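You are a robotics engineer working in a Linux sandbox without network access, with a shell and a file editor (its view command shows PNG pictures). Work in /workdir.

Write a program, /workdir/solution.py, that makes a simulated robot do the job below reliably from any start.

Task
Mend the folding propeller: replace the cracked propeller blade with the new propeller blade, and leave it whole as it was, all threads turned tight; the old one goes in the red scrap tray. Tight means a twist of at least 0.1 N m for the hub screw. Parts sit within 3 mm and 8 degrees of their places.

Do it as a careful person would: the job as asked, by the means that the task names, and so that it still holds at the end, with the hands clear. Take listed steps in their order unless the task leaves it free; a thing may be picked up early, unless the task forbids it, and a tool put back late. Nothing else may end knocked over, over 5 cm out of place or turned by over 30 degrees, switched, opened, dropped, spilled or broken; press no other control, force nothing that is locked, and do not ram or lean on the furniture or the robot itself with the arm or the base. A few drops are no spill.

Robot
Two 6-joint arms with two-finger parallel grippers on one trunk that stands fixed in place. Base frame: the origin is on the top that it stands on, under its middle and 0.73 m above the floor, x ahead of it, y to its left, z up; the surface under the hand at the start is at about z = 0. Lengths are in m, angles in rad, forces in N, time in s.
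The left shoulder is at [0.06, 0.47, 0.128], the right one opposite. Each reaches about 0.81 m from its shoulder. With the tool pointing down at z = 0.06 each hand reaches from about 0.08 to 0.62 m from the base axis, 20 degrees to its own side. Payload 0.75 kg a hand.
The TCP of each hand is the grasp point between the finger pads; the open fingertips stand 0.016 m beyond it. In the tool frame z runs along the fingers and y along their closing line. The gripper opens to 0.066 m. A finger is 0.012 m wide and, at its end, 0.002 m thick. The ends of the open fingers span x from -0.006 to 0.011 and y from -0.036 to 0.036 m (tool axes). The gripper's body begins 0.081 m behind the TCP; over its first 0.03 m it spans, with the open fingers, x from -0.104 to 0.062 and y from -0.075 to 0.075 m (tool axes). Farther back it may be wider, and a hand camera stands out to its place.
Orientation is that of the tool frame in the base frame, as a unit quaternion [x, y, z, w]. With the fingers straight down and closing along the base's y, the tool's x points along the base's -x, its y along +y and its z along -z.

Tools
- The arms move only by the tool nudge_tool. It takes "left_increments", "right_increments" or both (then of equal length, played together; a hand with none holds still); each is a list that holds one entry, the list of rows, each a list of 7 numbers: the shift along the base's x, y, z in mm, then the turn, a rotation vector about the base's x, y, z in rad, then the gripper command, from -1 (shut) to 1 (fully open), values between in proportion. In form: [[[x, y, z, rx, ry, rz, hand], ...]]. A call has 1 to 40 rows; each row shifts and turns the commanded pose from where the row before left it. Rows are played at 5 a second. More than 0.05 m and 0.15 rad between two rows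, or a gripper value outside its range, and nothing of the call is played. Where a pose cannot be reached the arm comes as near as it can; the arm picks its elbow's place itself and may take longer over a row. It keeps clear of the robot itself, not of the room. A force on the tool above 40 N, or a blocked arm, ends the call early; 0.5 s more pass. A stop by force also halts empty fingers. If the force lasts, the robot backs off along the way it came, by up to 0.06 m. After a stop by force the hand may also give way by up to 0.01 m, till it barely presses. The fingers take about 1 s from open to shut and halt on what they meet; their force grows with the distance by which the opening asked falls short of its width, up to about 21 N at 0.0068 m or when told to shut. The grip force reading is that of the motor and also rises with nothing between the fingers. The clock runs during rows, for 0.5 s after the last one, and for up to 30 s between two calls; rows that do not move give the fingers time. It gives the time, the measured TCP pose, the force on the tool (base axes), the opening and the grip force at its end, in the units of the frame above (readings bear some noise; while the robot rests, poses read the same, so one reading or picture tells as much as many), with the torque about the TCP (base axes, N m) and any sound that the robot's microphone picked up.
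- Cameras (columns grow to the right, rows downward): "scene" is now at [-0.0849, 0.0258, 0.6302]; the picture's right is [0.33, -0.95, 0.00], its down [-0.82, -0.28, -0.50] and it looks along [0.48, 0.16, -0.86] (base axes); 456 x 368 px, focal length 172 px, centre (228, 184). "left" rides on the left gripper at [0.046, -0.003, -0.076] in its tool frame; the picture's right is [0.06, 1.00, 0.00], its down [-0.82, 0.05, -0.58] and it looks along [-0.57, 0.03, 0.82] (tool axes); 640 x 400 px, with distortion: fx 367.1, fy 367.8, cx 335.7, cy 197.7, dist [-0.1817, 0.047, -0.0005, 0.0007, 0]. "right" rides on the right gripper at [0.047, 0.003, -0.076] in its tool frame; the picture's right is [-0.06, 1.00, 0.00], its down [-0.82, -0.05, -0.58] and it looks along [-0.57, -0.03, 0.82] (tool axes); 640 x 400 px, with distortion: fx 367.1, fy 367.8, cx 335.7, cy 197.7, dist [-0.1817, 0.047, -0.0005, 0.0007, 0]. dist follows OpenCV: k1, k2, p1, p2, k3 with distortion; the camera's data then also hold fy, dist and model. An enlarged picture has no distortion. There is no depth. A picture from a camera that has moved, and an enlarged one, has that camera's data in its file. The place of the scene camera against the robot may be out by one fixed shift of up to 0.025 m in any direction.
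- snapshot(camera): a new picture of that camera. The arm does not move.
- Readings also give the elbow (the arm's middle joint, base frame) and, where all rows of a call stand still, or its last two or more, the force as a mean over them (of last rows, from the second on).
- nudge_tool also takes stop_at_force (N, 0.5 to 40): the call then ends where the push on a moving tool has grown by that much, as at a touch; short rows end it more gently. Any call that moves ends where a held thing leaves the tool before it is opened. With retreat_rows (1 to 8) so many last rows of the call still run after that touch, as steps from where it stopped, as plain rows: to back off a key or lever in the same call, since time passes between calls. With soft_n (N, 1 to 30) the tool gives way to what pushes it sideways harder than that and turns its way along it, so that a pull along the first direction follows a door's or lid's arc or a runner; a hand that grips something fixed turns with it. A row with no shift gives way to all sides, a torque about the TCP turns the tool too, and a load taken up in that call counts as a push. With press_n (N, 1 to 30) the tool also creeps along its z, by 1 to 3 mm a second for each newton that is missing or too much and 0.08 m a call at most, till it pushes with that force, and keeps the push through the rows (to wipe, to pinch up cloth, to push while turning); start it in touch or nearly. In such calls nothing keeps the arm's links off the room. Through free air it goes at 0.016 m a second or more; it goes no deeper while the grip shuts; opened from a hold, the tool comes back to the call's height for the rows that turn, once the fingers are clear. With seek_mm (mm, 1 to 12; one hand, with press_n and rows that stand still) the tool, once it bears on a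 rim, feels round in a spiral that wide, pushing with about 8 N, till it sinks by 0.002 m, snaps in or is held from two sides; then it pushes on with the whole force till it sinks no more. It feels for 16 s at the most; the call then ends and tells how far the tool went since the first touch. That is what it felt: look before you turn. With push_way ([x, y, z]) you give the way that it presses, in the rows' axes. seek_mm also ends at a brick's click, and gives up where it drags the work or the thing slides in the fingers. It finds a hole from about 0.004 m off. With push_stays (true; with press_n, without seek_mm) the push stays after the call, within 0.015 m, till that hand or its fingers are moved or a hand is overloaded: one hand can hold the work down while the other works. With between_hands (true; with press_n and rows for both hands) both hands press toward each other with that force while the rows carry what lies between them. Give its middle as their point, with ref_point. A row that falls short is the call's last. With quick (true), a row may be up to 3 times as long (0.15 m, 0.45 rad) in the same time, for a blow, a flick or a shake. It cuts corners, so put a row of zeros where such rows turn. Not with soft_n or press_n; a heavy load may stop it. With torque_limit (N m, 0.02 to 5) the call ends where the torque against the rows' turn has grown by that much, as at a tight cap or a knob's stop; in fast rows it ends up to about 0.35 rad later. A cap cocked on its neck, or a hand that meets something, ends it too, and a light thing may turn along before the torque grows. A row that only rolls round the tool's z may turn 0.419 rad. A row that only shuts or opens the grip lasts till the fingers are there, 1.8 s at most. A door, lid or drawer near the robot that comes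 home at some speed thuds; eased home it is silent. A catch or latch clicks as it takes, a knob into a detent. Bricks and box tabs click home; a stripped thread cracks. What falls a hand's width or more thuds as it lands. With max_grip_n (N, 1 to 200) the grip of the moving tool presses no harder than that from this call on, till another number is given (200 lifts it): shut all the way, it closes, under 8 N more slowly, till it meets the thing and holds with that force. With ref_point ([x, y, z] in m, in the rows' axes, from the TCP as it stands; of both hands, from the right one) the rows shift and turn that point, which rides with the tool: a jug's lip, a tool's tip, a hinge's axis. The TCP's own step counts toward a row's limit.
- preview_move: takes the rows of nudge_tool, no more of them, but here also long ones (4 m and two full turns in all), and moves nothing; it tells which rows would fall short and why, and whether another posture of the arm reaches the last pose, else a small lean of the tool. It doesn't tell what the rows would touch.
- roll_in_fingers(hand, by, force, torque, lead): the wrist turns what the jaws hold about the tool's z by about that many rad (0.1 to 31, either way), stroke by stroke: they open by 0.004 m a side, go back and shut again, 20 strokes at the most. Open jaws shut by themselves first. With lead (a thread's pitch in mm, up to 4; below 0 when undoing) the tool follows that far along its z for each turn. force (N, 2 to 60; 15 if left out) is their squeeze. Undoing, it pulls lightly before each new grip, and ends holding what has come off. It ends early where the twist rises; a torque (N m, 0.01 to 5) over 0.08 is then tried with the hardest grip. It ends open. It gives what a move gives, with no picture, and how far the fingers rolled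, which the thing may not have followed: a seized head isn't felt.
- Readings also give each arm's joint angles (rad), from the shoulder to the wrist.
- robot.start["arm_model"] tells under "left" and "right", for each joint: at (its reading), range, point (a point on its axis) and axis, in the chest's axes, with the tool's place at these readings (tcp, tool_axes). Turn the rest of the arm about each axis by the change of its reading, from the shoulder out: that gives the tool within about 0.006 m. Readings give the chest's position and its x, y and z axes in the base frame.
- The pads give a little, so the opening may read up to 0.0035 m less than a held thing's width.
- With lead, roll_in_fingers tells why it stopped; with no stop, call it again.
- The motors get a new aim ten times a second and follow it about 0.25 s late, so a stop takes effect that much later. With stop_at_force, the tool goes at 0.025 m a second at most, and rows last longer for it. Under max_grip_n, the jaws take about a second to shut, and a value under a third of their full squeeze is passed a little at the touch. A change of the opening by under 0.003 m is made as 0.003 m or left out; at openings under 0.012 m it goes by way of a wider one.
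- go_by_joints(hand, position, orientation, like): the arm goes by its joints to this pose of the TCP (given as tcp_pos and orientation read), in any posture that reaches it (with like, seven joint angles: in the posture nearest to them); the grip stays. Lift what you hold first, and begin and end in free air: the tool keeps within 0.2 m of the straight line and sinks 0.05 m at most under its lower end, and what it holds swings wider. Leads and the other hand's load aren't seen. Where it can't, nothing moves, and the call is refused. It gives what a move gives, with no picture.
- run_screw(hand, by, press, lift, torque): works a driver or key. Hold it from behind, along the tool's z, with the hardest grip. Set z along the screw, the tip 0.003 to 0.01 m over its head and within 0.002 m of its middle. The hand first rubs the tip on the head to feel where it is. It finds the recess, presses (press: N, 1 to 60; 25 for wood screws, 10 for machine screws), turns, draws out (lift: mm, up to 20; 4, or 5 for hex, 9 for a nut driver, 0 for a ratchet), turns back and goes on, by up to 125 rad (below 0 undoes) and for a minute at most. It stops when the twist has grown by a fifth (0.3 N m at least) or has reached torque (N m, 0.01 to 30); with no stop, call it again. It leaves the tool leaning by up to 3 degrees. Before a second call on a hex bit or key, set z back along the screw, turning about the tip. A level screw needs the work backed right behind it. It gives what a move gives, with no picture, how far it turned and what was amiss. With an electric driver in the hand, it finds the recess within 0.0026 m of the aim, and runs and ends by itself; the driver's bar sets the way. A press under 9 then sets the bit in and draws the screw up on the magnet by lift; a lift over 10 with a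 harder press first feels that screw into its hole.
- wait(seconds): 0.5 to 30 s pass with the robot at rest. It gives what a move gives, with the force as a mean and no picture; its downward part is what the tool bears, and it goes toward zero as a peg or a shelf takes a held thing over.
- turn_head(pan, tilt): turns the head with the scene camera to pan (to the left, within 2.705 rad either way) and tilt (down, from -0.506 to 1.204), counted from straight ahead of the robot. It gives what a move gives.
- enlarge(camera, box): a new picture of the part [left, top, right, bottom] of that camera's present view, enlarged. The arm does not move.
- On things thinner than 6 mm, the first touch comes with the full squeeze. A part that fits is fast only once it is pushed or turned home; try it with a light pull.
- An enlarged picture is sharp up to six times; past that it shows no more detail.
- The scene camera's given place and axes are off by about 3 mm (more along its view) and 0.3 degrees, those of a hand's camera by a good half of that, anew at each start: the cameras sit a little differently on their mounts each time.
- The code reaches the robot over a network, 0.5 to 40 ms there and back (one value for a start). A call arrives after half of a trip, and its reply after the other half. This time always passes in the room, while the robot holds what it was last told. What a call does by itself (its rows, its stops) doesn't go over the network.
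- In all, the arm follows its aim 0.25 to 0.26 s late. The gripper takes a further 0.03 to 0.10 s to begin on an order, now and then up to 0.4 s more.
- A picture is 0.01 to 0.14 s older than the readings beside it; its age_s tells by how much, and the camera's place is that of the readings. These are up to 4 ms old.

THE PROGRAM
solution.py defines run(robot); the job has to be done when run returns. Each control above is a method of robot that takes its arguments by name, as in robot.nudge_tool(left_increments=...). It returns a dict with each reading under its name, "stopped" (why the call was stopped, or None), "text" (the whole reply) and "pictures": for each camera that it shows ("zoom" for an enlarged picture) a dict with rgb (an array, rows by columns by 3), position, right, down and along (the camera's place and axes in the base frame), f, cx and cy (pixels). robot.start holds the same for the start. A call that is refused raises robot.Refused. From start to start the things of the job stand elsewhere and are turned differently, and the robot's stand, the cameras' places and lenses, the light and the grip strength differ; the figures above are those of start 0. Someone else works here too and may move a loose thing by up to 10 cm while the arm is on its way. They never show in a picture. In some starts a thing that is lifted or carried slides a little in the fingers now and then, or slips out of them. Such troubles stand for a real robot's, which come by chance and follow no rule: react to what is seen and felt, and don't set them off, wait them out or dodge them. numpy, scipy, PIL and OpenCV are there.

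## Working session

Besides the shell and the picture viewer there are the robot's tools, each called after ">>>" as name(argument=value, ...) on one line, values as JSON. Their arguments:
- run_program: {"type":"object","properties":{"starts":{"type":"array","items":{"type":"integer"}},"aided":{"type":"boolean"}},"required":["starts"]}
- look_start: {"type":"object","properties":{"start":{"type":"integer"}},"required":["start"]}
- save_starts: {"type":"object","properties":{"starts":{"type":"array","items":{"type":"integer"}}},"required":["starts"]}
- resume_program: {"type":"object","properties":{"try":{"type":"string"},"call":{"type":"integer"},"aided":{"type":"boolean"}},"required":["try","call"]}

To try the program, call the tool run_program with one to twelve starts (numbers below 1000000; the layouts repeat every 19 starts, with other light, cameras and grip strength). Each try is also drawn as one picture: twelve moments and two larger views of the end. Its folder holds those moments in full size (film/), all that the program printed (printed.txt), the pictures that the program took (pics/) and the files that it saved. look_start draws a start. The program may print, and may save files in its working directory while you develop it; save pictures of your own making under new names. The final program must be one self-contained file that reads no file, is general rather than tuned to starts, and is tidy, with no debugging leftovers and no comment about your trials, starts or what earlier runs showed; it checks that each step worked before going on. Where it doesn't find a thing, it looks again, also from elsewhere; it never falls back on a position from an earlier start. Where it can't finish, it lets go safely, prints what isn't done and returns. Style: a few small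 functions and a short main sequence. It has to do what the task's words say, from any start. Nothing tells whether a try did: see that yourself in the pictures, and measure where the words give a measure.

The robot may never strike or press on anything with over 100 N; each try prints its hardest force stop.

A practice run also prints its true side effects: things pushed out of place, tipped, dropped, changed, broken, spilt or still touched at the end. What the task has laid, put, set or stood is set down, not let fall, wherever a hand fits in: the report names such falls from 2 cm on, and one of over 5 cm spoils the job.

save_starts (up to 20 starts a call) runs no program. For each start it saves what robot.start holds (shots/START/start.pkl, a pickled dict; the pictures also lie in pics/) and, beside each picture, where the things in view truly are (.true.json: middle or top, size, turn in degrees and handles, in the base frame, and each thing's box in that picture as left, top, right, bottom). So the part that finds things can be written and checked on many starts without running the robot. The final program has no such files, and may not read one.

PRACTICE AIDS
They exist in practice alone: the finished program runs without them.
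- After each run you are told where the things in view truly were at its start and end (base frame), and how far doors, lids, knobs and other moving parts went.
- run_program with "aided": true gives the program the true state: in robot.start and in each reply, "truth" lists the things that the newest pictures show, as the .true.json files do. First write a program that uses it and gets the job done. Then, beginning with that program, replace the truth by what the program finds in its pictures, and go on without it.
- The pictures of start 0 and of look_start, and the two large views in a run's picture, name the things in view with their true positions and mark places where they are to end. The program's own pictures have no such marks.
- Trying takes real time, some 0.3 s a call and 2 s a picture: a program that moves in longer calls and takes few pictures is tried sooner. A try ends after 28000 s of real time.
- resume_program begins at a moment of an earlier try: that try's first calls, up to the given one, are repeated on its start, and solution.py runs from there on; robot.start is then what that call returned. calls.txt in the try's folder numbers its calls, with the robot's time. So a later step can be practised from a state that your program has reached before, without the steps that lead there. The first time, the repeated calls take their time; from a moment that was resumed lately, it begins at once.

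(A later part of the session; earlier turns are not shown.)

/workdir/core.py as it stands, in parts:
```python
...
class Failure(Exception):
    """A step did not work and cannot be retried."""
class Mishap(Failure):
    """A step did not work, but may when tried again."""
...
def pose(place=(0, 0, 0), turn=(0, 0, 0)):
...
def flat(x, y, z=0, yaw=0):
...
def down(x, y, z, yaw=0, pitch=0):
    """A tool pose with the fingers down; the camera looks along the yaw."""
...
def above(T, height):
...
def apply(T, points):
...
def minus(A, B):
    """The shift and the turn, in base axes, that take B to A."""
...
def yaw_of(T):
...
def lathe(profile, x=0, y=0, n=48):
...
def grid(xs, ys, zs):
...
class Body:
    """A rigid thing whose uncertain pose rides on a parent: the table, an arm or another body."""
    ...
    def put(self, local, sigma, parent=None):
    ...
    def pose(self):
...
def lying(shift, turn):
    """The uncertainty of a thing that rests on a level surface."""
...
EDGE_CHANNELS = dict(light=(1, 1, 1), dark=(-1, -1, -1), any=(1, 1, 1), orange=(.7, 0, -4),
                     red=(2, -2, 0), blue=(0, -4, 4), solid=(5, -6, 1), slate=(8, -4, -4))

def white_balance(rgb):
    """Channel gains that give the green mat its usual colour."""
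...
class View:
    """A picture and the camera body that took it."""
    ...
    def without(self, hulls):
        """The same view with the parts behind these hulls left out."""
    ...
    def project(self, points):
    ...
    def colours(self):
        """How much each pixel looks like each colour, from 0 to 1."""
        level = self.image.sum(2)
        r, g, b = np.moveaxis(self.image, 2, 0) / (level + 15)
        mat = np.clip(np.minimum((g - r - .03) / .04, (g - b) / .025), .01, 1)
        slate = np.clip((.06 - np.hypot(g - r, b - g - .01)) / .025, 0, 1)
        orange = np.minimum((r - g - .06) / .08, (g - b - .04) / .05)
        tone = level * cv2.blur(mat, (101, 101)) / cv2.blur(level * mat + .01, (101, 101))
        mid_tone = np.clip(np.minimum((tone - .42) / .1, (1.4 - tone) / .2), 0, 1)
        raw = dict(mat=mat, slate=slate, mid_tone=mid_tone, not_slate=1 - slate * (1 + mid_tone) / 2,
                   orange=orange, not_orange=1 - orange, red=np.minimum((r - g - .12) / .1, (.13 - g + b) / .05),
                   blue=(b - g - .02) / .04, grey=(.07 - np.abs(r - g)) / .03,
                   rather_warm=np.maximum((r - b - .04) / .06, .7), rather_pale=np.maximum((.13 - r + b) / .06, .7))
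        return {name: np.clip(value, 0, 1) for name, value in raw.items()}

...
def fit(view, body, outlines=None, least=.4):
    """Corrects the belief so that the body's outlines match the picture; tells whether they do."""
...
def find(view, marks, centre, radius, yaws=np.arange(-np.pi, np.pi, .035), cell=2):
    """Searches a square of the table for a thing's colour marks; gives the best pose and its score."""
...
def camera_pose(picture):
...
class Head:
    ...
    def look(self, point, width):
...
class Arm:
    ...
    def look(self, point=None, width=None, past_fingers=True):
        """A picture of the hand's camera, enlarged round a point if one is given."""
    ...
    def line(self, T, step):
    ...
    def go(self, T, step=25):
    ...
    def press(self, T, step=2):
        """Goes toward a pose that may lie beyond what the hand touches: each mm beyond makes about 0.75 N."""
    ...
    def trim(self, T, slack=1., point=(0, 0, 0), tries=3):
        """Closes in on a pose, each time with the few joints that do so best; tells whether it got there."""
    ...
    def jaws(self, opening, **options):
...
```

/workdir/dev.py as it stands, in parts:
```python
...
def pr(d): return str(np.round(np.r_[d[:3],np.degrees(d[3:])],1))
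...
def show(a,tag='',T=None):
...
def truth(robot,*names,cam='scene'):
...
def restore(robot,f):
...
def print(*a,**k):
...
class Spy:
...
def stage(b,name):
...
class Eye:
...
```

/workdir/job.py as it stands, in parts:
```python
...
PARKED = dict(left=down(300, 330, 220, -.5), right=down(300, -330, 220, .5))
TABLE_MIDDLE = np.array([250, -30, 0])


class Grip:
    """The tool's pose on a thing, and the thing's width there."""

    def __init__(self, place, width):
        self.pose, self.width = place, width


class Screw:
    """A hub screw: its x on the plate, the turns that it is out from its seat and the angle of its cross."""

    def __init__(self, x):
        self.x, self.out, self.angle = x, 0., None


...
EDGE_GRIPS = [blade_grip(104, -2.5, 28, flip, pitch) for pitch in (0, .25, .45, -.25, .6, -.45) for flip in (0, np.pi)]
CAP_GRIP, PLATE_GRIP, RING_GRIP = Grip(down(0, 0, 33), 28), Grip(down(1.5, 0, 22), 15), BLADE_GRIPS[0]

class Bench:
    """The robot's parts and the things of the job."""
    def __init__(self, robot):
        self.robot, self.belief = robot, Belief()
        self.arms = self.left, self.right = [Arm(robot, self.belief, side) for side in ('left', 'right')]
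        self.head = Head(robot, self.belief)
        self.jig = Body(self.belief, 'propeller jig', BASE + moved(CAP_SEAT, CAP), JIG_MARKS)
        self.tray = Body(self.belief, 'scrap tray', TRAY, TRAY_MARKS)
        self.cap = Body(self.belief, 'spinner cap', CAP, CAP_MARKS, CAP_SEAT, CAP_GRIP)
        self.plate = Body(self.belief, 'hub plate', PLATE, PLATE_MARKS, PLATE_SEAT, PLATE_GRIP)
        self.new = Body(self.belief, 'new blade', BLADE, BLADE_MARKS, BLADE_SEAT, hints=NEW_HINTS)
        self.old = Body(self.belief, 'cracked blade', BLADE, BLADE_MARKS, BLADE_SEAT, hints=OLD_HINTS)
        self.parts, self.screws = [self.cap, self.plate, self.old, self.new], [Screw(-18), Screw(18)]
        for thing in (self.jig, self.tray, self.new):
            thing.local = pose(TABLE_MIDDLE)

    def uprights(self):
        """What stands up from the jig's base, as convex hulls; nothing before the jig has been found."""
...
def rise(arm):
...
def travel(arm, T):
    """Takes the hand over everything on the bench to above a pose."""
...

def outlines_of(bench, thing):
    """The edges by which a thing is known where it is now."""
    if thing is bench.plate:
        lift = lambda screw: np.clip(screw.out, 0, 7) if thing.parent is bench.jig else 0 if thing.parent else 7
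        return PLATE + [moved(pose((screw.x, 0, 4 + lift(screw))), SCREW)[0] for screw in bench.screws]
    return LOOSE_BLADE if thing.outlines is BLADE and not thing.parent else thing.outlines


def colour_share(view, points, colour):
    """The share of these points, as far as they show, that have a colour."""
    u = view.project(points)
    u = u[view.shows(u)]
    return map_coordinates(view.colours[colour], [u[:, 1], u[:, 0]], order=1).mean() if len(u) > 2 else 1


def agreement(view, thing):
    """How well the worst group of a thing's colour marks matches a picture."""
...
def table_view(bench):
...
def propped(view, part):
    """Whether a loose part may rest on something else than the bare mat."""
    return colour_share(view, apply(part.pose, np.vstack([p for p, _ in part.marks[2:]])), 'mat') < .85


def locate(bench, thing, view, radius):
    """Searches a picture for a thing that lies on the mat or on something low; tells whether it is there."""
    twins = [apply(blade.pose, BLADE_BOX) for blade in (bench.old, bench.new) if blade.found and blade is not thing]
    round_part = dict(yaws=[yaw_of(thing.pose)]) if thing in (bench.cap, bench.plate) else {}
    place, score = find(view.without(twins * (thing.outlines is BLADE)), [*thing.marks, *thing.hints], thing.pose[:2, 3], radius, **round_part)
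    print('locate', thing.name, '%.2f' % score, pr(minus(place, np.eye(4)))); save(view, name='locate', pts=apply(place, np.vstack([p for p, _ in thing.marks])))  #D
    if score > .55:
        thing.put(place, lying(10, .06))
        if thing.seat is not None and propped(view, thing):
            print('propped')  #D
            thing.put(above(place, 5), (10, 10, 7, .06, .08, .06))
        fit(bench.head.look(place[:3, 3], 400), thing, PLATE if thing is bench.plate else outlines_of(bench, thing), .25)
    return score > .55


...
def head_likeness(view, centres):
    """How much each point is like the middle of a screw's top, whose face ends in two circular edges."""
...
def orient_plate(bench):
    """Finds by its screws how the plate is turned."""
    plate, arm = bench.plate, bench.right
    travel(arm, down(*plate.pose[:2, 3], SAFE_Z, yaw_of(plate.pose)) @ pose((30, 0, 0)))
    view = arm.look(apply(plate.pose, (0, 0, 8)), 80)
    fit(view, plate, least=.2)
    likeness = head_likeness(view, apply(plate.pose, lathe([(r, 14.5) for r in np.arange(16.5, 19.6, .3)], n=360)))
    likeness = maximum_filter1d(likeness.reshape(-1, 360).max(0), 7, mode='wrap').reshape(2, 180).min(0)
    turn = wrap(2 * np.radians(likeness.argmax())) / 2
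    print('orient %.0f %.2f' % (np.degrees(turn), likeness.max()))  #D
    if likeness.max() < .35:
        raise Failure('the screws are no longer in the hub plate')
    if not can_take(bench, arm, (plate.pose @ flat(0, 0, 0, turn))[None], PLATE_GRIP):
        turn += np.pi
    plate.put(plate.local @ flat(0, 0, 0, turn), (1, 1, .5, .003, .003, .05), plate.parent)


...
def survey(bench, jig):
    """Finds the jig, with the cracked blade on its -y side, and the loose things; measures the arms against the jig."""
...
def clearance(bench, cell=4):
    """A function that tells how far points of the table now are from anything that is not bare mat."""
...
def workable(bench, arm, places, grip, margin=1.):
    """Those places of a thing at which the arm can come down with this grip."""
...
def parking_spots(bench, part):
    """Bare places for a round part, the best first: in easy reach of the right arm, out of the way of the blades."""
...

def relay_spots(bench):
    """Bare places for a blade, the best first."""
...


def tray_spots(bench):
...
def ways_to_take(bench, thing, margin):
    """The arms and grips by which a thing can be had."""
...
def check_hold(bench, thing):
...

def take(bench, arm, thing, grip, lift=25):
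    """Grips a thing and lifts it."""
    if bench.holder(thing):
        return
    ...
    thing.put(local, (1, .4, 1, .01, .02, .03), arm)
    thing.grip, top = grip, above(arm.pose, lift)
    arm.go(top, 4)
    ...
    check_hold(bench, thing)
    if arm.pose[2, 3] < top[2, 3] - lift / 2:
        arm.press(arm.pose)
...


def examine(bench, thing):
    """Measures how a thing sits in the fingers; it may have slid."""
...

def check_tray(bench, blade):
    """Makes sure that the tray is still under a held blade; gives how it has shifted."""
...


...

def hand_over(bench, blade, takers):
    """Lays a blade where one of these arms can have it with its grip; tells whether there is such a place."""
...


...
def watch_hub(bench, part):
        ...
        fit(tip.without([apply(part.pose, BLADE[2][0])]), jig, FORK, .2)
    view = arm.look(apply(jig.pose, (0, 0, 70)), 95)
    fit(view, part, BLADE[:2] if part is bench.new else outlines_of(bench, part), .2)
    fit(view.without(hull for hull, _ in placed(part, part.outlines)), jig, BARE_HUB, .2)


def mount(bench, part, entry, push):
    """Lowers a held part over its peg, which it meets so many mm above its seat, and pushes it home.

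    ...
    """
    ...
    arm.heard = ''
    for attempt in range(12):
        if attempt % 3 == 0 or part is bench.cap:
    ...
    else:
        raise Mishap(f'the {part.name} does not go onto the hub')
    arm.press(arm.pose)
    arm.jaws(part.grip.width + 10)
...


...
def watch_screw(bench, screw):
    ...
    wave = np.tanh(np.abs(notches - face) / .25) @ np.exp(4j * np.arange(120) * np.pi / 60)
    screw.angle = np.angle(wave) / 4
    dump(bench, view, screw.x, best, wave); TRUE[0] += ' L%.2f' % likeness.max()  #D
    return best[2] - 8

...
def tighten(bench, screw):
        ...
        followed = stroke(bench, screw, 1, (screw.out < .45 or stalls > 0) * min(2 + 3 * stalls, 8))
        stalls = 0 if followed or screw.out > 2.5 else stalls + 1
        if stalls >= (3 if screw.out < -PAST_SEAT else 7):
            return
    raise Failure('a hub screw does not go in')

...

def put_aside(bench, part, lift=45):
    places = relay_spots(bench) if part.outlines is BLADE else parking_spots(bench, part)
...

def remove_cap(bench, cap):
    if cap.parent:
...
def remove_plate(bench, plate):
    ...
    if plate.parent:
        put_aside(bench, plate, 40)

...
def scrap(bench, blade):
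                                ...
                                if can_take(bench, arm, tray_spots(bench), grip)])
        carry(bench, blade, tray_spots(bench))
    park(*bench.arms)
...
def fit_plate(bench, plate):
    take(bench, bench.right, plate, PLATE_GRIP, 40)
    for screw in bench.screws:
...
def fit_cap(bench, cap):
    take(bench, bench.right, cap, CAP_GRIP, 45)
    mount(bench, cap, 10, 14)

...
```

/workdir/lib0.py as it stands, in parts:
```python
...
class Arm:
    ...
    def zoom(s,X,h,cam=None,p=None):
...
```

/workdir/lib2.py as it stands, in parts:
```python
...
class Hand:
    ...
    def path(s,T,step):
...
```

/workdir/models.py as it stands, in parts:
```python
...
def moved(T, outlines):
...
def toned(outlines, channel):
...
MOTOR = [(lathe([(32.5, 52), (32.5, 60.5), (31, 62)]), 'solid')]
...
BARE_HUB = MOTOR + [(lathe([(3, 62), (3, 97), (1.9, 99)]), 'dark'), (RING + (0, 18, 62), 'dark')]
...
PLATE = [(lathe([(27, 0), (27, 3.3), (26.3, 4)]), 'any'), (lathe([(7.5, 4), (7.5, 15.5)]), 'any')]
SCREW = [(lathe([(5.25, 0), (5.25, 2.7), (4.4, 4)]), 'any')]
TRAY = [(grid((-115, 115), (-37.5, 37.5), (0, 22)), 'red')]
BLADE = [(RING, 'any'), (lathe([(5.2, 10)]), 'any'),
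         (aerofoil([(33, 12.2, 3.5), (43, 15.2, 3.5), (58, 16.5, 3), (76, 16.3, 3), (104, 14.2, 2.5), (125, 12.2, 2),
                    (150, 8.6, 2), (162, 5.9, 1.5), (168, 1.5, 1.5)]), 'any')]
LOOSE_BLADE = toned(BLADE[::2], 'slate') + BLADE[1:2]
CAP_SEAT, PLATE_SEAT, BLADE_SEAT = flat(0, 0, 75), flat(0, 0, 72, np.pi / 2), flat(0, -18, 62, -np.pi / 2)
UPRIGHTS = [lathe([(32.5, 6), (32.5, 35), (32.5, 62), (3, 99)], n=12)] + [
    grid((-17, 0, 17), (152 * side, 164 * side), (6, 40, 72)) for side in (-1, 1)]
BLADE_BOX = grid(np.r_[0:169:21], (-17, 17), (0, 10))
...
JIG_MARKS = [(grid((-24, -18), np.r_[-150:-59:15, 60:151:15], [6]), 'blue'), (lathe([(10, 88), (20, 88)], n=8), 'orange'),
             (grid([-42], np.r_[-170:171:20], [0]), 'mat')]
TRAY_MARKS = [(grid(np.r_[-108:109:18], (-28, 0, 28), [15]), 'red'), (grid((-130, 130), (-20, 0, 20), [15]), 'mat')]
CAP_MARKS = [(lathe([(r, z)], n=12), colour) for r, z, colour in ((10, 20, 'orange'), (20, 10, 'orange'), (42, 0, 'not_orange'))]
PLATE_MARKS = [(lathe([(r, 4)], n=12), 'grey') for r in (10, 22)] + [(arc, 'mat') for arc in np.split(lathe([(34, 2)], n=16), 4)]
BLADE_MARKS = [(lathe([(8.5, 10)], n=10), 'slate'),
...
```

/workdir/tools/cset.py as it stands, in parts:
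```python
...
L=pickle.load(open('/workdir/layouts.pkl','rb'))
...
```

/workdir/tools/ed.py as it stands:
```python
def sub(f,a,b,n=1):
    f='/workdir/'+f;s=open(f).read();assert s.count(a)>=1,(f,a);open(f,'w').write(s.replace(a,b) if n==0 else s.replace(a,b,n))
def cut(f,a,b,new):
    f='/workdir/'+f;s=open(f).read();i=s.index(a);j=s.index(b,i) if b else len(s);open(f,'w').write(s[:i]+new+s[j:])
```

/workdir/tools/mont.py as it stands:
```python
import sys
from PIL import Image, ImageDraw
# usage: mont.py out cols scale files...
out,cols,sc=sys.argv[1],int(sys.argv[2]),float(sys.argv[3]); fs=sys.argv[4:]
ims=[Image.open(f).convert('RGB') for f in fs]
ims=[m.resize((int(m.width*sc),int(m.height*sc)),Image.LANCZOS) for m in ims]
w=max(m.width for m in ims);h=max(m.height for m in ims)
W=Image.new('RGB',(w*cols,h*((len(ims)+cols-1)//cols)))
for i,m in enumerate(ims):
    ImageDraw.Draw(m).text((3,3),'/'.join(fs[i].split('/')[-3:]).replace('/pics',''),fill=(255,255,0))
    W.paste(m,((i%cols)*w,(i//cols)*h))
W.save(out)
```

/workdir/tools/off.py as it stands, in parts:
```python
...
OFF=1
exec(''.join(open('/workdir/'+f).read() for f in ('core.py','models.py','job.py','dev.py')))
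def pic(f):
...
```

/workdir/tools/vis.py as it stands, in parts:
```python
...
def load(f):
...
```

```bash
cd /workdir/tools && cat > /tmp/t.py <<'E'
import sys;sys.path.insert(0,'/workdir/tools')
from cset import *
import off
P=builtins.print;LOUD[0]=0
def scenes2():
    seen=set()
    for d in sorted(glob.glob('/workdir/runs/08[4-9]_start*')+glob.glob('/workdir/runs/09*_start*')):
        s=int(d.split('start')[1]);z=sorted(glob.glob(d+'/pics/*zoom.png'));w=sorted(glob.glob(d+'/pics/*_scene.png'))
        z=[f for f in z if json.load(open(f[:-4]+'.json'))['position'][2]>.45]
        if s in seen or not z or len(w)<2: continue
        seen.add(s);p=pic(z[0]);yield s,View(p,Eye(camera_pose(p)),white_balance(pic(w[1])['rgb']))
inner=grid(np.r_[-30:31:10],(-9,9),[7])
ring=np.vstack([grid(np.r_[-30:31:15],[24],[4]),grid([44],(-10,0,10),[4])])
for s,v in scenes2():
    v.colours;level=v.image.sum(2);mat=v.colours['mat']
    tone=level*cv2.blur(mat,(101,101))/cv2.blur(level*mat+.01,(101,101))
    v.colours['white']=np.clip((tone-1.05)/.15,0,1)*v.colours['grey'];v.colours['tone']=tone
    jig,sc=find(v,JIG_MARKS,(250,-30),370)
    if abs(yaw_of(jig))>1.6: jig=jig@flat(0,0,0,np.pi)
    hulls=[apply(jig,h) for h in UPRIGHTS+[apply(t@BLADE_SEAT,BLADE_BOX) for t in (pose(),flat(0,0,0,np.pi))]]
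    w=v.without(hulls)
    marks=[(inner,'white'),(np.vstack([ring,ring*(-1,-1,1)]),'mat')]
    pl,sc=find(w,marks,(250,-30),370)
    l=L[s%19];t=np.array(l['blk'][:2])*1e3-np.array(l.get('hub',(.255,-.05)))*1e3
    u=v.project(apply(pl,inner));tn=map_coordinates(tone,[u[:,1],u[:,0]],order=1)
    P(s,s%19,'%.2f'%sc,(pl[:2,3]-jig[:2,3]-t).round(),round((np.degrees(yaw_of(pl))-l['blk'][2]+90)%180-90),'tone %.2f'%np.median(tn),[round(colour_share(w,apply(pl,p),c),2) for p,c in marks])
E
python3 /tmp/t.py
```

```text
0 0 0.99 [3. 1.] -5 tone 1.72 [np.float32(1.0), np.float32(0.98)]
1 1 0.57 [4. 5.] 3 tone 1.46 [np.float32(0.97), np.float32(0.99)]
15 15 1.00 [ 2. -1.] 6 tone 1.62 [np.float32(1.0), np.float32(1.0)]
3 3 1.00 [6. 3.] -1 tone 1.62 [np.float32(1.0), np.float32(1.0)]
4 4 1.00 [ 5. -1.] 1 tone 1.65 [np.float32(1.0), np.float32(1.0)]
9 9 1.00 [3. 1.] 8 tone 1.67 [np.float32(1.0), np.float32(1.0)]
21 2 0.97 [4. 2.] -2 tone 1.71 [np.float32(0.99), np.float32(1.0)]
22 3 1.00 [6. 1.] 3 tone 1.67 [np.float32(1.0), np.float32(1.0)]
24 5 1.00 [5. 1.] 2 tone 1.69 [np.float32(1.0), np.float32(1.0)]
25 6 0.69 [ 7. -2.] -1 tone 1.50 [np.float32(0.78), np.float32(0.92)]
26 7 1.00 [2. 2.] 1 tone 1.60 [np.float32(1.0), np.float32(1.0)]
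27 8 1.00 [5. 2.] 0 tone 1.72 [np.float32(1.0), np.float32(1.0)]
28 9 1.00 [3. 3.] -4 tone 1.69 [np.float32(1.0), np.float32(1.0)]
29 10 0.91 [ 5. -4.] 2 tone 1.58 [np.float32(0.98), np.float32(0.93)]
10 10 0.87 [7. 4.] 3 tone 1.61 [np.float32(1.0), np.float32(0.87)]
13 13 1.00 [4. 1.] 1 tone 1.60 [np.float32(1.0), np.float32(1.0)]
18 18 0.87 [ 3. -4.] 0 tone 1.57 [np.float32(1.0), np.float32(0.87)]
32 13 1.00 [4. 1.] 3 tone 1.72 [np.float32(1.0), np.float32(1.0)]
37 18 0.85 [ 5. -2.] -1 tone 1.59 [np.float32(0.99), np.float32(0.85)]
43 5 1.00 [3. 3.] 4 tone 1.68 [np.float32(1.0), np.float32(1.0)]
5 5 1.00 [3. 9.] 4 tone 1.65 [np.float32(1.0), np.float32(1.0)]
12 12 1.00 [-2. -3.] 3 tone 1.68 [np.float32(1.0), np.float32(1.0)]
16 16 0.75 [6. 4.] 8 tone 1.63 [np.float32(0.97), np.float32(1.0)]
40 2 0.97 [2. 2.] 0 tone 1.68 [np.float32(1.0), np.float32(1.0)]
41 3 0.99 [4. 3.] -1 tone 1.55 [np.float32(0.99), np.float32(1.0)]
47 9 1.00 [-1.  9.] 8 tone 1.69 [np.float32(1.0), np.float32(1.0)]
49 11 1.00 [4. 3.] 0 tone 1.64 [np.float32(1.0), np.float32(1.0)]
50 12 1.00 [2. 3.] -3 tone 1.72 [np.float32(1.0), np.float32(1.0)]
51 13 1.00 [ 4. -1.] 1 tone 1.61 [np.float32(1.0), np.float32(1.0)]
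52 14 1.00 [ 0. -2.] 1 tone 1.72 [np.float32(1.0), np.float32(1.0)]
53 15 1.00 [ 0. -1.] 6 tone 1.73 [np.float32(1.0), np.float32(1.0)]
54 16 0.84 [4. 4.] 0 tone 1.67 [np.float32(1.0), np.float32(1.0)]
55 17 0.87 [ 3. -2.] 3 tone 1.51 [np.float32(0.98), np.float32(0.86)]
56 18 0.85 [5. 0.] -1 tone 1.63 [np.float32(1.0), np.float32(0.85)]
```

```bash
cd /workdir && awk '/===== fit_cap/,0' runs/094_start41/log.txt | tr -s ' ' | cut -c1-150 | head -40; awk '/===== fit_cap/,0' runs/094_start40/log.txt | tr -s ' ' | cut -c1-150 | head -30
```

```text
===== fit_cap 1435.7
 TRUTH ('cracked', [(349, 31, 9, 90, 0)]) ('blade', [(254, 45, 67, 91, 0), (254, -146, 67, -91, 0), (349, 31, 9, 90, 0)]) ('hub plate', [(255, -50, 80
 fit90 spinner cap True 44 44 rel [ 1. -1. -1.8 -0.1 -0. 0.1] at [ 399.1 -299.4 0. -0. -0. -0.6]
 agree spinner cap [1. 1. 1.]
 fit91 spinner cap False 0 80 rel [0. 0. 0. 0. 0. 0.] at [ 399.1 -299.4 0. -0. -0. -0.6]
Trying again: the spinner cap is not where it was
 TRUTH ('cracked', [(349, 31, 9, 90, 0)]) ('blade', [(254, 45, 67, 91, 0), (254, -146, 67, -91, 0), (349, 31, 9, 90, 0)]) ('hub plate', [(255, -50, 80
locate spinner cap 1.00 [ 343.1 -295.4 0. 0. 0. -0.6]
 fit93 spinner cap True 38 41 rel [ 1.1 -0. 0.1 -0. -0.2 -0.2] at [ 343.2 -296.5 -0. 0. 0. -0.3]
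 fit94 spinner cap True 51 52 rel [-1.7 -2.7 -2.6 0.1 0. -0.1] at [ 339.8 -297.5 0.1 0. 0. -0.2]
 agree spinner cap [1. 1. 1.]
 fit95 spinner cap True 77 80 rel [-0.1 0.1 -0. -0. 0.4 -0.5] at [ 339.8 -297.6 0.1 0. -0. 0.3]
 agree spinner cap [1. 0.99 1. ]
 fit96 spinner cap True 163 177 rel [ 0.4 -0.1 0.2 0. -0.2 0.2] at [ 340. -297.2 0.1 -0. 0. 0. ]
 agree spinner cap [1. 1. 1.]
at r t1460 [ 0.7 -0.8 0.1 -0. 0. -0.2] F [-0.5 -0.7 -1.4] gap 39.7 
shut r t1461 [ 0.4 -0.4 0.1 -0.1 -0. -0.2] F [ 0.2 -0.7 -0.4] gap 26.3 
up r t1465 [ 1.7 1. 1.3 0.3 -0.5 -0.2] F [ 0.8 1.1 -0.7] gap 26.3 
 fit97 spinner cap True 110 122 rel [-0.1 -0.2 0.7 -0.2 0. -0.1] at [260.1 -52.4 104.3 -0.1 -0.1 -0.5]
in hand spinner cap [ 0.4 0.1 0.8 -0. 0.2 -0.3] gap 27.5 [(256, -51, 122, -86, 0)]
 fit98 spinner cap True 133 145 rel [-0. 0. -0.1 -0. -0.1 0.1] at [260. -52.4 103.4 -0.2 -0.1 -0.6]
 fit99 propeller jig False 6 117 rel [ 0. 0. 0. -0. 0. -0.] at [259. -51.5 -0. -0. -0.1 -0.5]
 fit100 spinner cap True 118 133 rel [-0. -0.1 -0. -0. 0. -0. ] at [258.8 -49.6 88.6 -0. -0.1 -0.7]
 fit101 propeller jig True 27 91 rel [ 0.4 1.9 1.4 -0.3 0. 0.1] at [259. -51.5 -0. -0. -0.1 -0.5]
in [ 1.8 0.2 7.2 0. -0.4 -0.1] [-4.8, -9.1, -2.0] [(258, -50, 100, -84, 15)]
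 fit102 spinner cap True 65 110 rel [-0.2 0.1 -4.6 1.1 0. -0.2] at [258.2 -51.1 92.1 -0.3 0.7 -0.5]
in hand spinner cap [ 2.5 0.2 -3. -0. -0.8 -0.3] gap 27.5 [(258, -49, 107, -84, 15)]
 fit103 spinner cap True 50 142 rel [-0. 0. -0.2 -0.1 -0. 0. ] at [258.2 -51.2 92.2 -0.3 0.6 -0.5]
 fit104 propeller jig True 23 82 rel [-0.4 -0.1 0.3 0. -0.1 -0. ] at [259. -51.5 -0. -0. -0.1 -0.5]
 fit105 spinner cap True 67 140 rel [-0.1 -0.7 -0.3 -0.4 0. 0. ] at [258.5 -52.2 87.7 -0.4 -0.4 -0.5]
 fit106 propeller jig True 31 106 rel [ 0.4 -0.5 -0.1 0. 0. -0. ] at [258.9 -51.5 -0. -0. -0.1 -0.5]
in [ 0.8 0.3 10. 0.7 -0.7 -0.1] [-1.4, -1.8, 4.1] [(260, -49, 100, -83, 16)]
 fit107 spinner cap True 76 107 rel [-0.2 -1.6 -0. -0.7 0. 0. ] at [258. -51.4 88.1 0.5 -1.3 -0.6]
in hand spinner cap [ 5.3 0.3 -2.2 -0. 0.4 -0.2] gap 27.4 [(259, -50, 105, -83, 16)]
 fit108 spinner cap True 99 145 rel [-0. 0. 0. -0. -0. 0.] at [258.1 -51.4 88. 0.5 -1.3 -0.6]
 fit109 propeller jig True 23 85 rel [ 0.2 -0.3 0. 0. 0. 0. ] at [258.9 -51.5 -0. -0. -0.1 -0.5]
 fit110 spinner cap True 86 146 rel [-0. 0.1 0. 0. 0. -0. ] at [260.1 -52.9 90. -0.2 0.2 -0.7]
 fit111 propeller jig True 32 109 rel [-0.3 0.1 0.7 -0. -0.1 -0. ] at [258.9 -51.5 -0. -0. -0.1 -0.5]
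in [ 1.8 1.1 8.8 0.9 0.1 -0.4] [0.4, -2.5, 1.7] [(262, -48, 100, -82, 15)]
 fit112 spinner cap True 82 107 rel [ 0.1 0.1 -0.4 -0.8 0. 0.1] at [261.3 -48.8 91.2 1.2 -0.8 -0.9]
===== fit_cap 1329.4
 TRUTH ('cracked', [(474, 175, 9, -90, 0)]) ('blade', [(353, 46, 67, 91, 0), (354, -146, 67, -90, 0), (474, 175, 9, -90, 0)]) ('hub plate', [(355, -50
 fit82 spinner cap True 46 52 rel [-0.9 -0.1 -1.3 -0.1 0. -0. ] at [ 428.7 -381. 0. 0. -0. 0.1]
 agree spinner cap [1. 1. 1.]
 fit83 spinner cap True 74 82 rel [ 1.2 1. 0.2 -0.1 -0.2 0.4] at [ 429.4 -380. 0.1 0. 0. -0.3]
 agree spinner cap [1. 0.99 1. ]
 fit84 spinner cap True 160 178 rel [-0.7 0.1 -0. -0. -0.1 0.1] at [ 429.4 -380.7 0.1 -0. 0. -0.4]
 agree spinner cap [1. 1. 1.]
at r t1346 [ 0.2 -0.5 0.6 -0. 0.1 -0. ] F [-6. -1.3 -4.5] gap 40.0 
shut r t1347 [ 1.6 -0.2 1.6 0. -0.1 -0. ] F [-6.8 -1.2 -1.1] gap 26.3 
up r t1350 [ 4.4 1.4 2.9 0.3 -0.7 0.2] F [8.3 2.2 1. ] gap 26.3 
 fit85 spinner cap True 100 117 rel [ 0.2 0.4 0.4 0.5 -0. -0.1] at [359. -48.9 101.3 -0. 0.6 -0.3]
in hand spinner cap [ 0.7 -0.1 1.7 0.1 -0.6 -0.1] gap 27.4 [(359, -52, 120, -90, 0)]
 fit86 spinner cap True 117 146 rel [-0. -0. -0.1 0. 0. -0.1] at [358.9 -48.9 101.3 -0. 0.6 -0.2]
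 fit87 propeller jig True 35 120 rel [-2. 0.1 -0. 0.1 -0.3 -0.1] at [355.8 -47.2 0. -0. -0. 0.1]
 fit88 spinner cap True 96 136 rel [-0. -0. 0. -0. 0. -0.] at [357. -45.8 89.4 0.2 -0.1 -0.1]
 fit89 propeller jig True 32 90 rel [ 0.3 -0. 0.7 -0. 0. 0. ] at [355.8 -47.2 0. -0. -0. 0.1]
in [-0.5 1. 3.5 -0.2 0.4 -0.2] [-8.5, -10.1, -5.3] [(355, -50, 96, -89, 0)]
 !! right t1371.4 snap
seated [ 0.5 1.4 -2.7 0.5 -0.1 -0.2] [-9.1, -12.8, 4.8] [(355, -50, 94, -89, 0)]
 fit90 spinner cap True 152 198 rel [ 1.5 0.7 -1.9 -0.1 0.3 0.1] at [355.6 -46.7 75.1 -0. -0.1 0.1]
left [-0.2 0.4 0.1 -0. -0. 0. ] [9.7, 13.8, 3.8] [(355, -50, 94, -89, 0)]
===== end 1382.3
 TRUTH ('cracked', [(474, 175, 9, -90, 0)]) ('blade', [(353, 46, 67, 91, 0), (354, -146, 67, -90, 0), (474, 175, 9, -90, 0)]) ('hub plate', [(355, -50
```

```bash
cd /workdir && python3 tools/mont.py /tmp/m.png 2 1.0 runs/094_start41/v099_*.png runs/094_start41/v101_*.png runs/094_start41/v102_*.png runs/094_start40/v089_*.png
```

```text
(no output)
```

View /tmp/m.png

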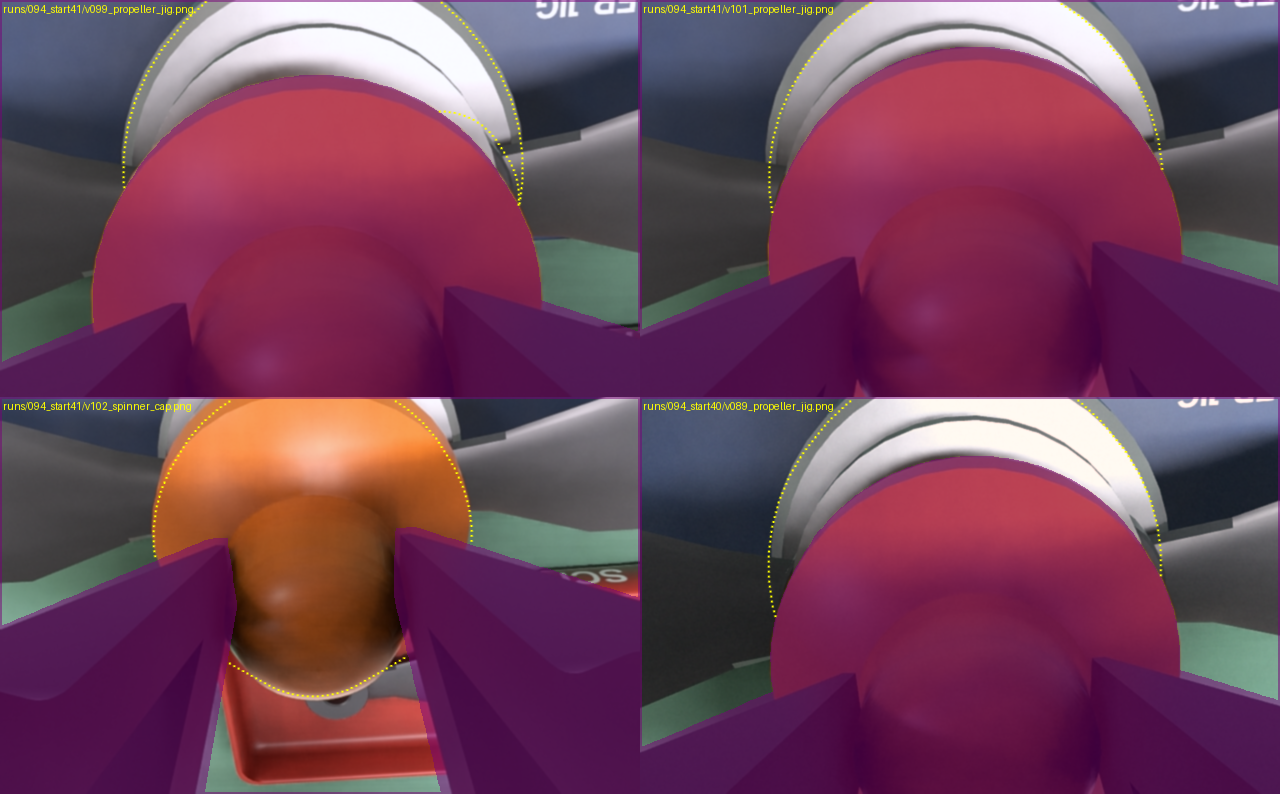

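```bash
cd /workdir && python3 - <<'E'
import cv2,numpy as np,glob,re
out=[]
for s in (41,40,47,50,53,56):
    log=open('runs/094_start%d/log.txt'%s).read().split('===== fit_cap')[1]
    n=re.findall(r'fit(\d+) propeller jig',log)[1]
    im=cv2.imread(glob.glob('runs/094_start%d/v%03d_*'%(s,int(n)))[0])[:,:,::-1].astype(np.float32)
    level=cv2.blur(im.sum(2),(41,41))+60
    c=im@np.float32((0,4,-4))/level;c2=im@np.float32((5,-6,1))/level
    out.append(np.hstack([im[:200,:,::-1]]+[np.dstack([np.clip(128+x[:200]*200,0,255)]*3) for x in (c,c2)]))
cv2.imwrite('/tmp/m.png',cv2.resize(np.vstack(out),None,fx=.7,fy=.7,interpolation=cv2.INTER_AREA))
E
```

```text
[ WARN:0@0.171] global loadsave.cpp:1063 imwrite_ Unsupported depth image for selected encoder is fallbacked to CV_8U.
```

View /tmp/m.png

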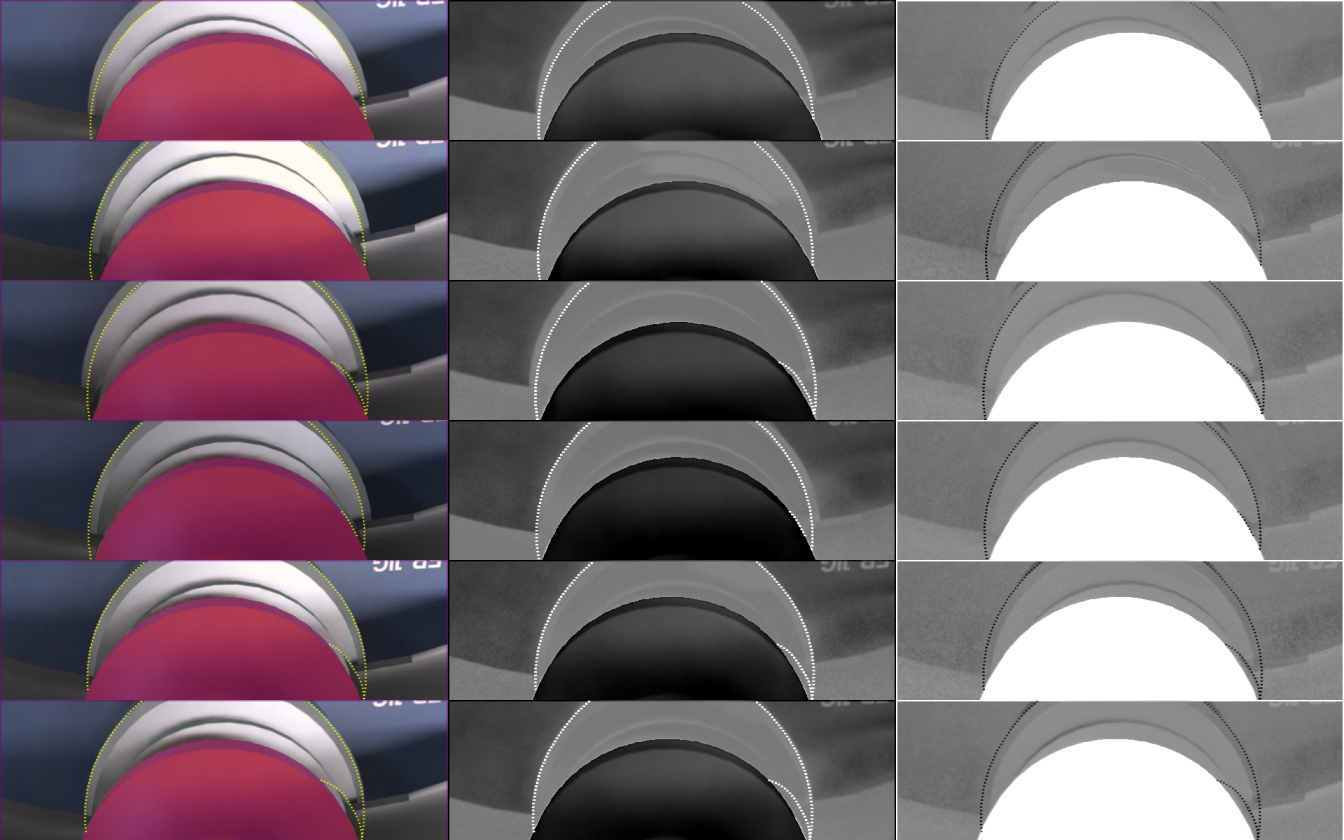

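```bash
cd /workdir && cp job.py job_v4.py && cp core.py core_v4.py && cp models.py models_v4.py && cat > /tmp/p.py <<'E'
import sys;sys.path.insert(0,'/workdir/tools')
from ed import *
sub('core.py',"blue=(0, -4, 4), solid=(5, -6, 1), slate=(8, -4, -4))","blue=(0, -4, 4), not_blue=(0, 4, -4), solid=(5, -6, 1), slate=(8, -4, -4))")
sub('core.py',"""        orange = np.minimum((r - g - .06) / .08, (g - b - .04) / .05)
""","""        grey = np.clip((.07 - np.abs(r - g)) / .03, 0, 1)
        orange = np.minimum((r - g - .06) / .08, (g - b - .04) / .05)
""")
sub('core.py',"""                   blue=(b - g - .02) / .04, grey=(.07 - np.abs(r - g)) / .03,
""","""                   blue=(b - g - .02) / .04, grey=grey, white=np.minimum((tone - 1.05) / .15, grey),
                   ground=np.maximum(mat, .8 * grey),
""")
sub('models.py',"TRAY = [","BLOCK = [(grid((-35, 35), (-15, 15), (0, 7)), 'light')]\nTRAY = [")
sub('models.py',"UPRIGHTS = [","""BLOCK_CORNERS = [flat(29.5 * a, 9.5 * b, 7, turn - a * b * np.pi / 4) for a, b, turn in product((-1, 1), (-1, 1), (0, np.pi))]
UPRIGHTS = [""")
sub('models.py',"[(arc, 'mat') for arc in","[(arc, 'ground') for arc in")
sub('models.py',"CAP_MARKS = [","""BLOCK_MARKS = [(grid(np.r_[-30:31:10], (-9, 9), [7]), 'white'),
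               (np.vstack([grid(np.r_[-30:31:15], (-24, 24), [4]), grid((-44, 44), (-10, 0, 10), [4])]), 'mat')]
CAP_MARKS = [""")
sub('job.py','''    """The tool's pose on a thing, and the thing's width there."""

    def __init__(self, place, width):
        self.pose, self.width = place, width
''','''    """The tool's pose on a thing, the thing's width there, and the lift that takes it off its peg."""

    def __init__(self, place, width, lift=25):
        self.pose, self.width, self.lift = place, width, lift
''')
sub('job.py',"Grip(down(0, 0, 33), 28), Grip(down(1.5, 0, 22), 15)","Grip(down(0, 0, 33), 28, 45), Grip(down(1.5, 0, 22), 15, 40)")
sub('job.py','''and the angle of its cross."""

    def __init__(self, x):
        self.x, self.out, self.angle = x, 0., None
''','''and the angle of its cross."""

    def __init__(self, x):
        self.x, self.out, self.angle, self.likeness = x, 0., None, 1.
''')
sub('job.py',"        self.cap = Body(","        self.block = Body(self.belief, 'screw block', BLOCK, BLOCK_MARKS)\n        self.cap = Body(")
sub('job.py',"(self.jig, self.tray, self.new):","(self.jig, self.tray, self.block, self.new):")
cut('job.py','def outlines_of','def colour_share','''def screw_rise(bench, screw):
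    """How far a screw's head stands above the plate."""
    plate = bench.plate
    return np.clip(screw.out if plate.parent is bench.jig else 0 if plate.parent else 7 - plate.pose[2, 3], 0, 7)


def outlines_of(bench, thing):
    """The edges by which a thing is known where it is now."""
    if thing is bench.plate:
        return PLATE + [moved(pose((screw.x, 0, 4 + screw_rise(bench, screw))), SCREW)[0] for screw in bench.screws]
    return LOOSE_BLADE if thing.outlines is BLADE and not thing.parent else thing.outlines


''')
sub('job.py',"'mat') < .85","'mat') < .92")
sub('job.py',"""        fit(bench.head.look(place[:3, 3], 400), thing, PLATE if thing is bench.plate else outlines_of(bench, thing), .25)
""","""        close = bench.head.look(place[:3, 3], 400).without(bench.uprights() * (thing is not bench.jig))
        fit(close, thing, PLATE if thing is bench.plate else outlines_of(bench, thing), .25)
""")
sub('job.py',"""    likeness = head_likeness(view, apply(plate.pose, lathe([(r, 14.5) for r in np.arange(16.5, 19.6, .3)], n=360)))
""","""    tops = lathe([(r, 7.7 + screw_rise(bench, bench.screws[0])) for r in np.arange(16.5, 19.6, .3)], n=360)
    likeness = head_likeness(view, apply(plate.pose, tops))
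""")
sub('job.py','''def relay_spots(bench):''','''def block_corners(bench):
    """Places for the plate on the screw block, with the hand clear of what stands behind it.

    There the screws hang beside the block; on the mat they stand on their tips and may topple.
    """
    block, room, view = bench.block, clearance(bench), table_view(bench)
    if not locate(bench, block, view, 370) or agreement(view, block) < .8:
        return np.zeros((0, 4, 4))
    lines = [grid(np.r_[0:600:4], [block.pose[1, 3] + y], [0]) for y in (-80, 0, 80)]
    mat_end = min(line[room(line) > 0, 0].max(initial=0) for line in lines)
    depth = lambda corner: apply(corner @ PLATE_GRIP.pose, HAND_BODY)[:, 0].max()
    corners = sorted((block.pose @ corner for corner in BLOCK_CORNERS), key=depth)
    print('mat end', mat_end, [int(depth(corner)) for corner in corners])  #D
    return np.reshape([corner for corner in corners
                       if depth(corner) < mat_end + 55 and norm((corner - bench.cap.pose)[:2, 3]) > 62], (-1, 4, 4))


def relay_spots(bench):''')
sub('job.py',"TABLE_MIDDLE = np.array([250, -30, 0])","TABLE_MIDDLE = np.array([250, -30, 0])\nHAND_BODY = grid((-104, 62), (-75, 75), [-81])")
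sub('job.py',"def take(bench, arm, thing, grip, lift=25):","def take(bench, arm, thing, grip):")
sub('job.py',"above(arm.pose, lift)","above(arm.pose, grip.lift)")
sub('job.py',"top[2, 3] - lift / 2","top[2, 3] - grip.lift / 2")
cut('job.py','def check_tray','def hand_over','''def watch_support(bench, thing, support):
    """Measures what a held thing is to be laid on; gives how that has shifted."""
    if not support:
        return pose()
    before = support.pose
    support.put(before, lying(4, .03))
    held = apply(thing.pose, np.vstack([hull for hull, _ in thing.outlines]))
    fit(thing.parent.look().without([held, *bench.uprights()]), support, least=.2)
    return support.pose @ inv(before)


def set_down(bench, thing, place, support=None):
    """Carries a held thing to a place on the mat or on a support and lets go of it there."""
    arm, hand = thing.parent, lambda height: above(place, height) @ inv(thing.local)
    travel(arm, hand(0))
    if support and agreement(table_view(bench), support) < .7:
        raise Mishap(f'the {support.name} is not where it was')
    place = watch_support(bench, thing, support) @ place
    arm.go(hand(30))
    examine(bench, thing)
    if support is bench.block:
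        place = watch_support(bench, thing, support) @ place
    arm.go(hand(12), 8)
    arm.trim(hand(9), 2.5, tries=2)
    arm.press(hand(-1.5), 3)
    show(arm, 'set', hand(0))  #D
    check_hold(bench, thing)
    if thing.pose[2, 3] > place[2, 3] + 8:
        raise Mishap(f'the place for the {thing.name} is not free')
    arm.jaws(thing.grip.width + 9)
    thing.put(flat(*thing.pose[:2, 3], place[2, 3], yaw_of(thing.pose)), lying(3, .04))
    arm.go(above(arm.pose, 25), 6)
    rise(arm)


def carry(bench, thing, places, support=None):
    """Takes a thing to the first of these places that an arm can; tells whether there is one."""
    for margin in (2, 1):
        for arm, grip in ways_to_take(bench, thing, margin):
            for place in workable(bench, arm, places, grip, margin):
                print('carry', thing.name, arm.side, pr(minus(grip.pose, down(0, 0, 0))), 'to', pr(minus(place, np.eye(4))))  #D
                take(bench, arm, thing, grip)
                set_down(bench, thing, place, support)
                return True
    return False


def put_aside(bench, part):
    if part is bench.plate and carry(bench, part, block_corners(bench), bench.block):
        return
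    if not carry(bench, part, relay_spots(bench) if part.outlines is BLADE else parking_spots(bench, part)):
        raise Failure(f'there is no room in reach for the {part.name}')


''')
cut('job.py','def put_aside(bench, part, lift=45)','def remove_cap','')
sub('job.py',"put_aside(bench, plate, 40)","put_aside(bench, plate)")
sub('job.py',"carry(bench, blade, tray_spots(bench))","carry(bench, blade, tray_spots(bench), bench.tray)")
sub('job.py',"plate, PLATE_GRIP, 40)","plate, PLATE_GRIP)")
sub('job.py',"cap, CAP_GRIP, 45)","cap, CAP_GRIP)")
sub('job.py',"""    view = arm.look(apply(jig.pose, (0, 0, 70)), 95)
""","""    depth, width, hub = (55, 110, toned(MOTOR, 'not_blue')) if part is bench.cap else (70, 95, BARE_HUB)
    view = arm.look(apply(jig.pose, (0, 0, depth)), width)
""")
sub('job.py',"jig, BARE_HUB, .2)","jig, hub, .2)")
sub('job.py',"def mount(bench, part, entry, push):","def mount(bench, part, entry, push, attempts=9):")
sub('job.py',"for attempt in range(12):","for attempt in range(attempts):")
sub('job.py',"""    else:
        raise Mishap(f'the {part.name} does not go onto the hub')""","""    else:
        put_aside(bench, part)
        raise Mishap(f'the {part.name} does not go onto the hub in this grip')""")
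sub('job.py',"mount(bench, cap, 10, 14)","mount(bench, cap, 10, 14, attempts=2)")
sub('job.py',"    screw.angle = np.angle(wave) / 4\n","    screw.angle, screw.likeness = np.angle(wave) / 4, .6 * screw.likeness + .4 * likeness.max()\n")
sub('job.py',"""        stalls = 0 if followed or screw.out > 2.5 else stalls + 1
""","""        stalls = 0 if followed or screw.out > 2.5 else stalls + 1
        if screw.likeness < .42:
            raise Failure('a hub screw is not in its hole')
""")
E
python3 /tmp/p.py && grep -h ' L0' runs/094_*/log.txt | grep -o ' L0\.[0-9]' | sort | uniq -c; for s in 40 41 43 47 49 50 51 52 53 54 55 56; do echo -n "$s: "; grep -o ' L0\.[0-9][0-9]' runs/094_start$s/log.txt | tr -d ' L' | python3 -c "
import sys
v=[float(x) for x in sys.stdin];a=1;m=1
for x in v: a=.6*a+.4*x;m=min(m,a)
print(len(v),min(v),round(m,2))"; done
```

```text
     65  L0.2
     32  L0.3
      3  L0.4
     34  L0.5
    831  L0.6
    691  L0.7
    421  L0.8
40: 173 0.56 0.57
41: 182 0.53 0.56
43: 84 0.6 0.63
47: 192 0.53 0.56
49: 163 0.59 0.61
50: 171 0.6 0.62
51: 158 0.56 0.57
52: 244 0.28 0.33
53: 170 0.58 0.63
54: 160 0.61 0.63
55: 215 0.24 0.26
56: 165 0.54 0.59
```

```bash
cd /workdir/tools && cat > blk.py <<'E'
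from off import *
import off
L=pickle.load(open('/workdir/layouts.pkl','rb'));G=off.__dict__;P=builtins.print
b=restore(None,'094_start40/remove_plate.pkl')
for s in range(19):
    l=L[s];hub=np.array(l.get('hub',(.255,-.05)))*1e3;res=[]
    for k in range(5):
        rng=np.random.default_rng(k*19+s);a=b.right;a.error[:]=0;a.error[:6]=rng.normal(size=6)*[.02,.012,.012,.03,.04,.03]
        b.jig.local=flat(*hub);blk=flat(*np.array(l['blk'][:2])*1e3,0,np.radians(l['blk'][2]))
        depth=lambda c:apply(c@PLATE_GRIP.pose,HAND_BODY)[:,0].max()
        cs=np.reshape([c for c in sorted((blk@c for c in BLOCK_CORNERS),key=depth) if depth(c)<hub[0]+170+55],(-1,4,4))
        for m in (2,1):
            c=next(workable(b,a,cs,PLATE_GRIP,m),None)
            if c is not None: break
        res.append('none/%d'%len(cs) if c is None else 'm%d(%d %d %d d%d)'%(m,*(c[:2,3]-hub),np.degrees(yaw_of(c)),depth(c)-hub[0]))
    P(s,*res)
E
python3 blk.py
```

```text
0 none/4 none/4 none/4 none/4 none/4
1 m2(80 -58 129 d176) m2(80 -58 129 d176) m2(80 -58 129 d176) m2(80 -58 129 d176) m2(80 -58 129 d176)
2 m2(79 -131 112 d171) m2(79 -131 112 d171) m2(79 -131 112 d171) m2(79 -131 112 d171) m2(79 -131 112 d171)
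3 m2(86 -130 163 d166) m2(86 -130 163 d166) m2(86 -130 163 d166) m2(86 -130 163 d166) m2(86 -130 163 d166)
4 m2(82 -176 101 d167) m2(82 -176 101 d167) m2(82 -176 101 d167) m2(82 -176 101 d167) m2(82 -176 101 d167)
5 m2(76 -174 112 d168) m2(76 -174 112 d168) m2(76 -174 112 d168) m2(76 -174 112 d168) m2(76 -174 112 d168)
6 m2(78 -12 148 d169) m2(78 -12 148 d169) m2(78 -12 148 d169) m2(78 -12 148 d169) m2(78 -12 148 d169)
7 m2(85 -126 -117 d180) m2(85 -126 -117 d180) m2(85 -126 -117 d180) m2(85 -126 -117 d180) m2(85 -126 -117 d180)
8 m2(85 -83 108 d175) m2(85 -83 108 d175) m2(85 -83 108 d175) m2(85 -83 108 d175) m2(85 -83 108 d175)
9 m2(121 -181 142 d215) m2(121 -181 142 d215) m2(121 -181 142 d215) m2(121 -181 142 d215) m2(121 -181 142 d215)
10 m2(76 -81 117 d171) m2(76 -81 117 d171) m2(76 -81 117 d171) m2(76 -81 117 d171) m2(76 -81 117 d171)
11 m2(81 -69 -102 d167) m2(81 -69 -102 d167) m2(81 -69 -102 d167) m2(81 -69 -102 d167) m2(81 -69 -102 d167)
12 m2(100 -138 103 d186) m2(100 -138 103 d186) m2(100 -138 103 d186) m2(100 -138 103 d186) m2(100 -138 103 d186)
13 m2(115 -59 -125 d211) m2(115 -59 -125 d211) m2(115 -59 -125 d211) m2(115 -59 -125 d211) m2(115 -59 -125 d211)
14 none/0 none/0 none/0 none/0 none/0
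15 m2(96 -62 118 d190) m2(96 -62 118 d190) m2(96 -62 118 d190) m2(96 -62 118 d190) m2(96 -62 118 d190)
16 m2(78 -133 -154 d165) m2(78 -133 -154 d165) m2(96 -139 116 d190) m2(78 -133 -154 d165) m2(96 -139 116 d190)
17 m2(86 -48 121 d182) m2(86 -48 121 d182) m2(86 -48 121 d182) m2(86 -48 121 d182) m2(86 -48 121 d182)
18 m2(79 -51 108 d169) m2(79 -51 108 d169) m2(79 -51 108 d169) m2(79 -51 108 d169) m2(79 -51 108 d169)
```

```bash
cd /workdir && cp e.py e_plate.py && cat > e.py <<'E'
def main(robot):
    robot=Spy(robot);b=Bench(robot);survey(b,b.jig)
    c=block_corners(b);print(len(c));truth(robot,'block')
    remove_cap(b,b.cap);fit_cap(b,b.cap);stage(b,'end')
E
./mk
```

```text
(no output)
```

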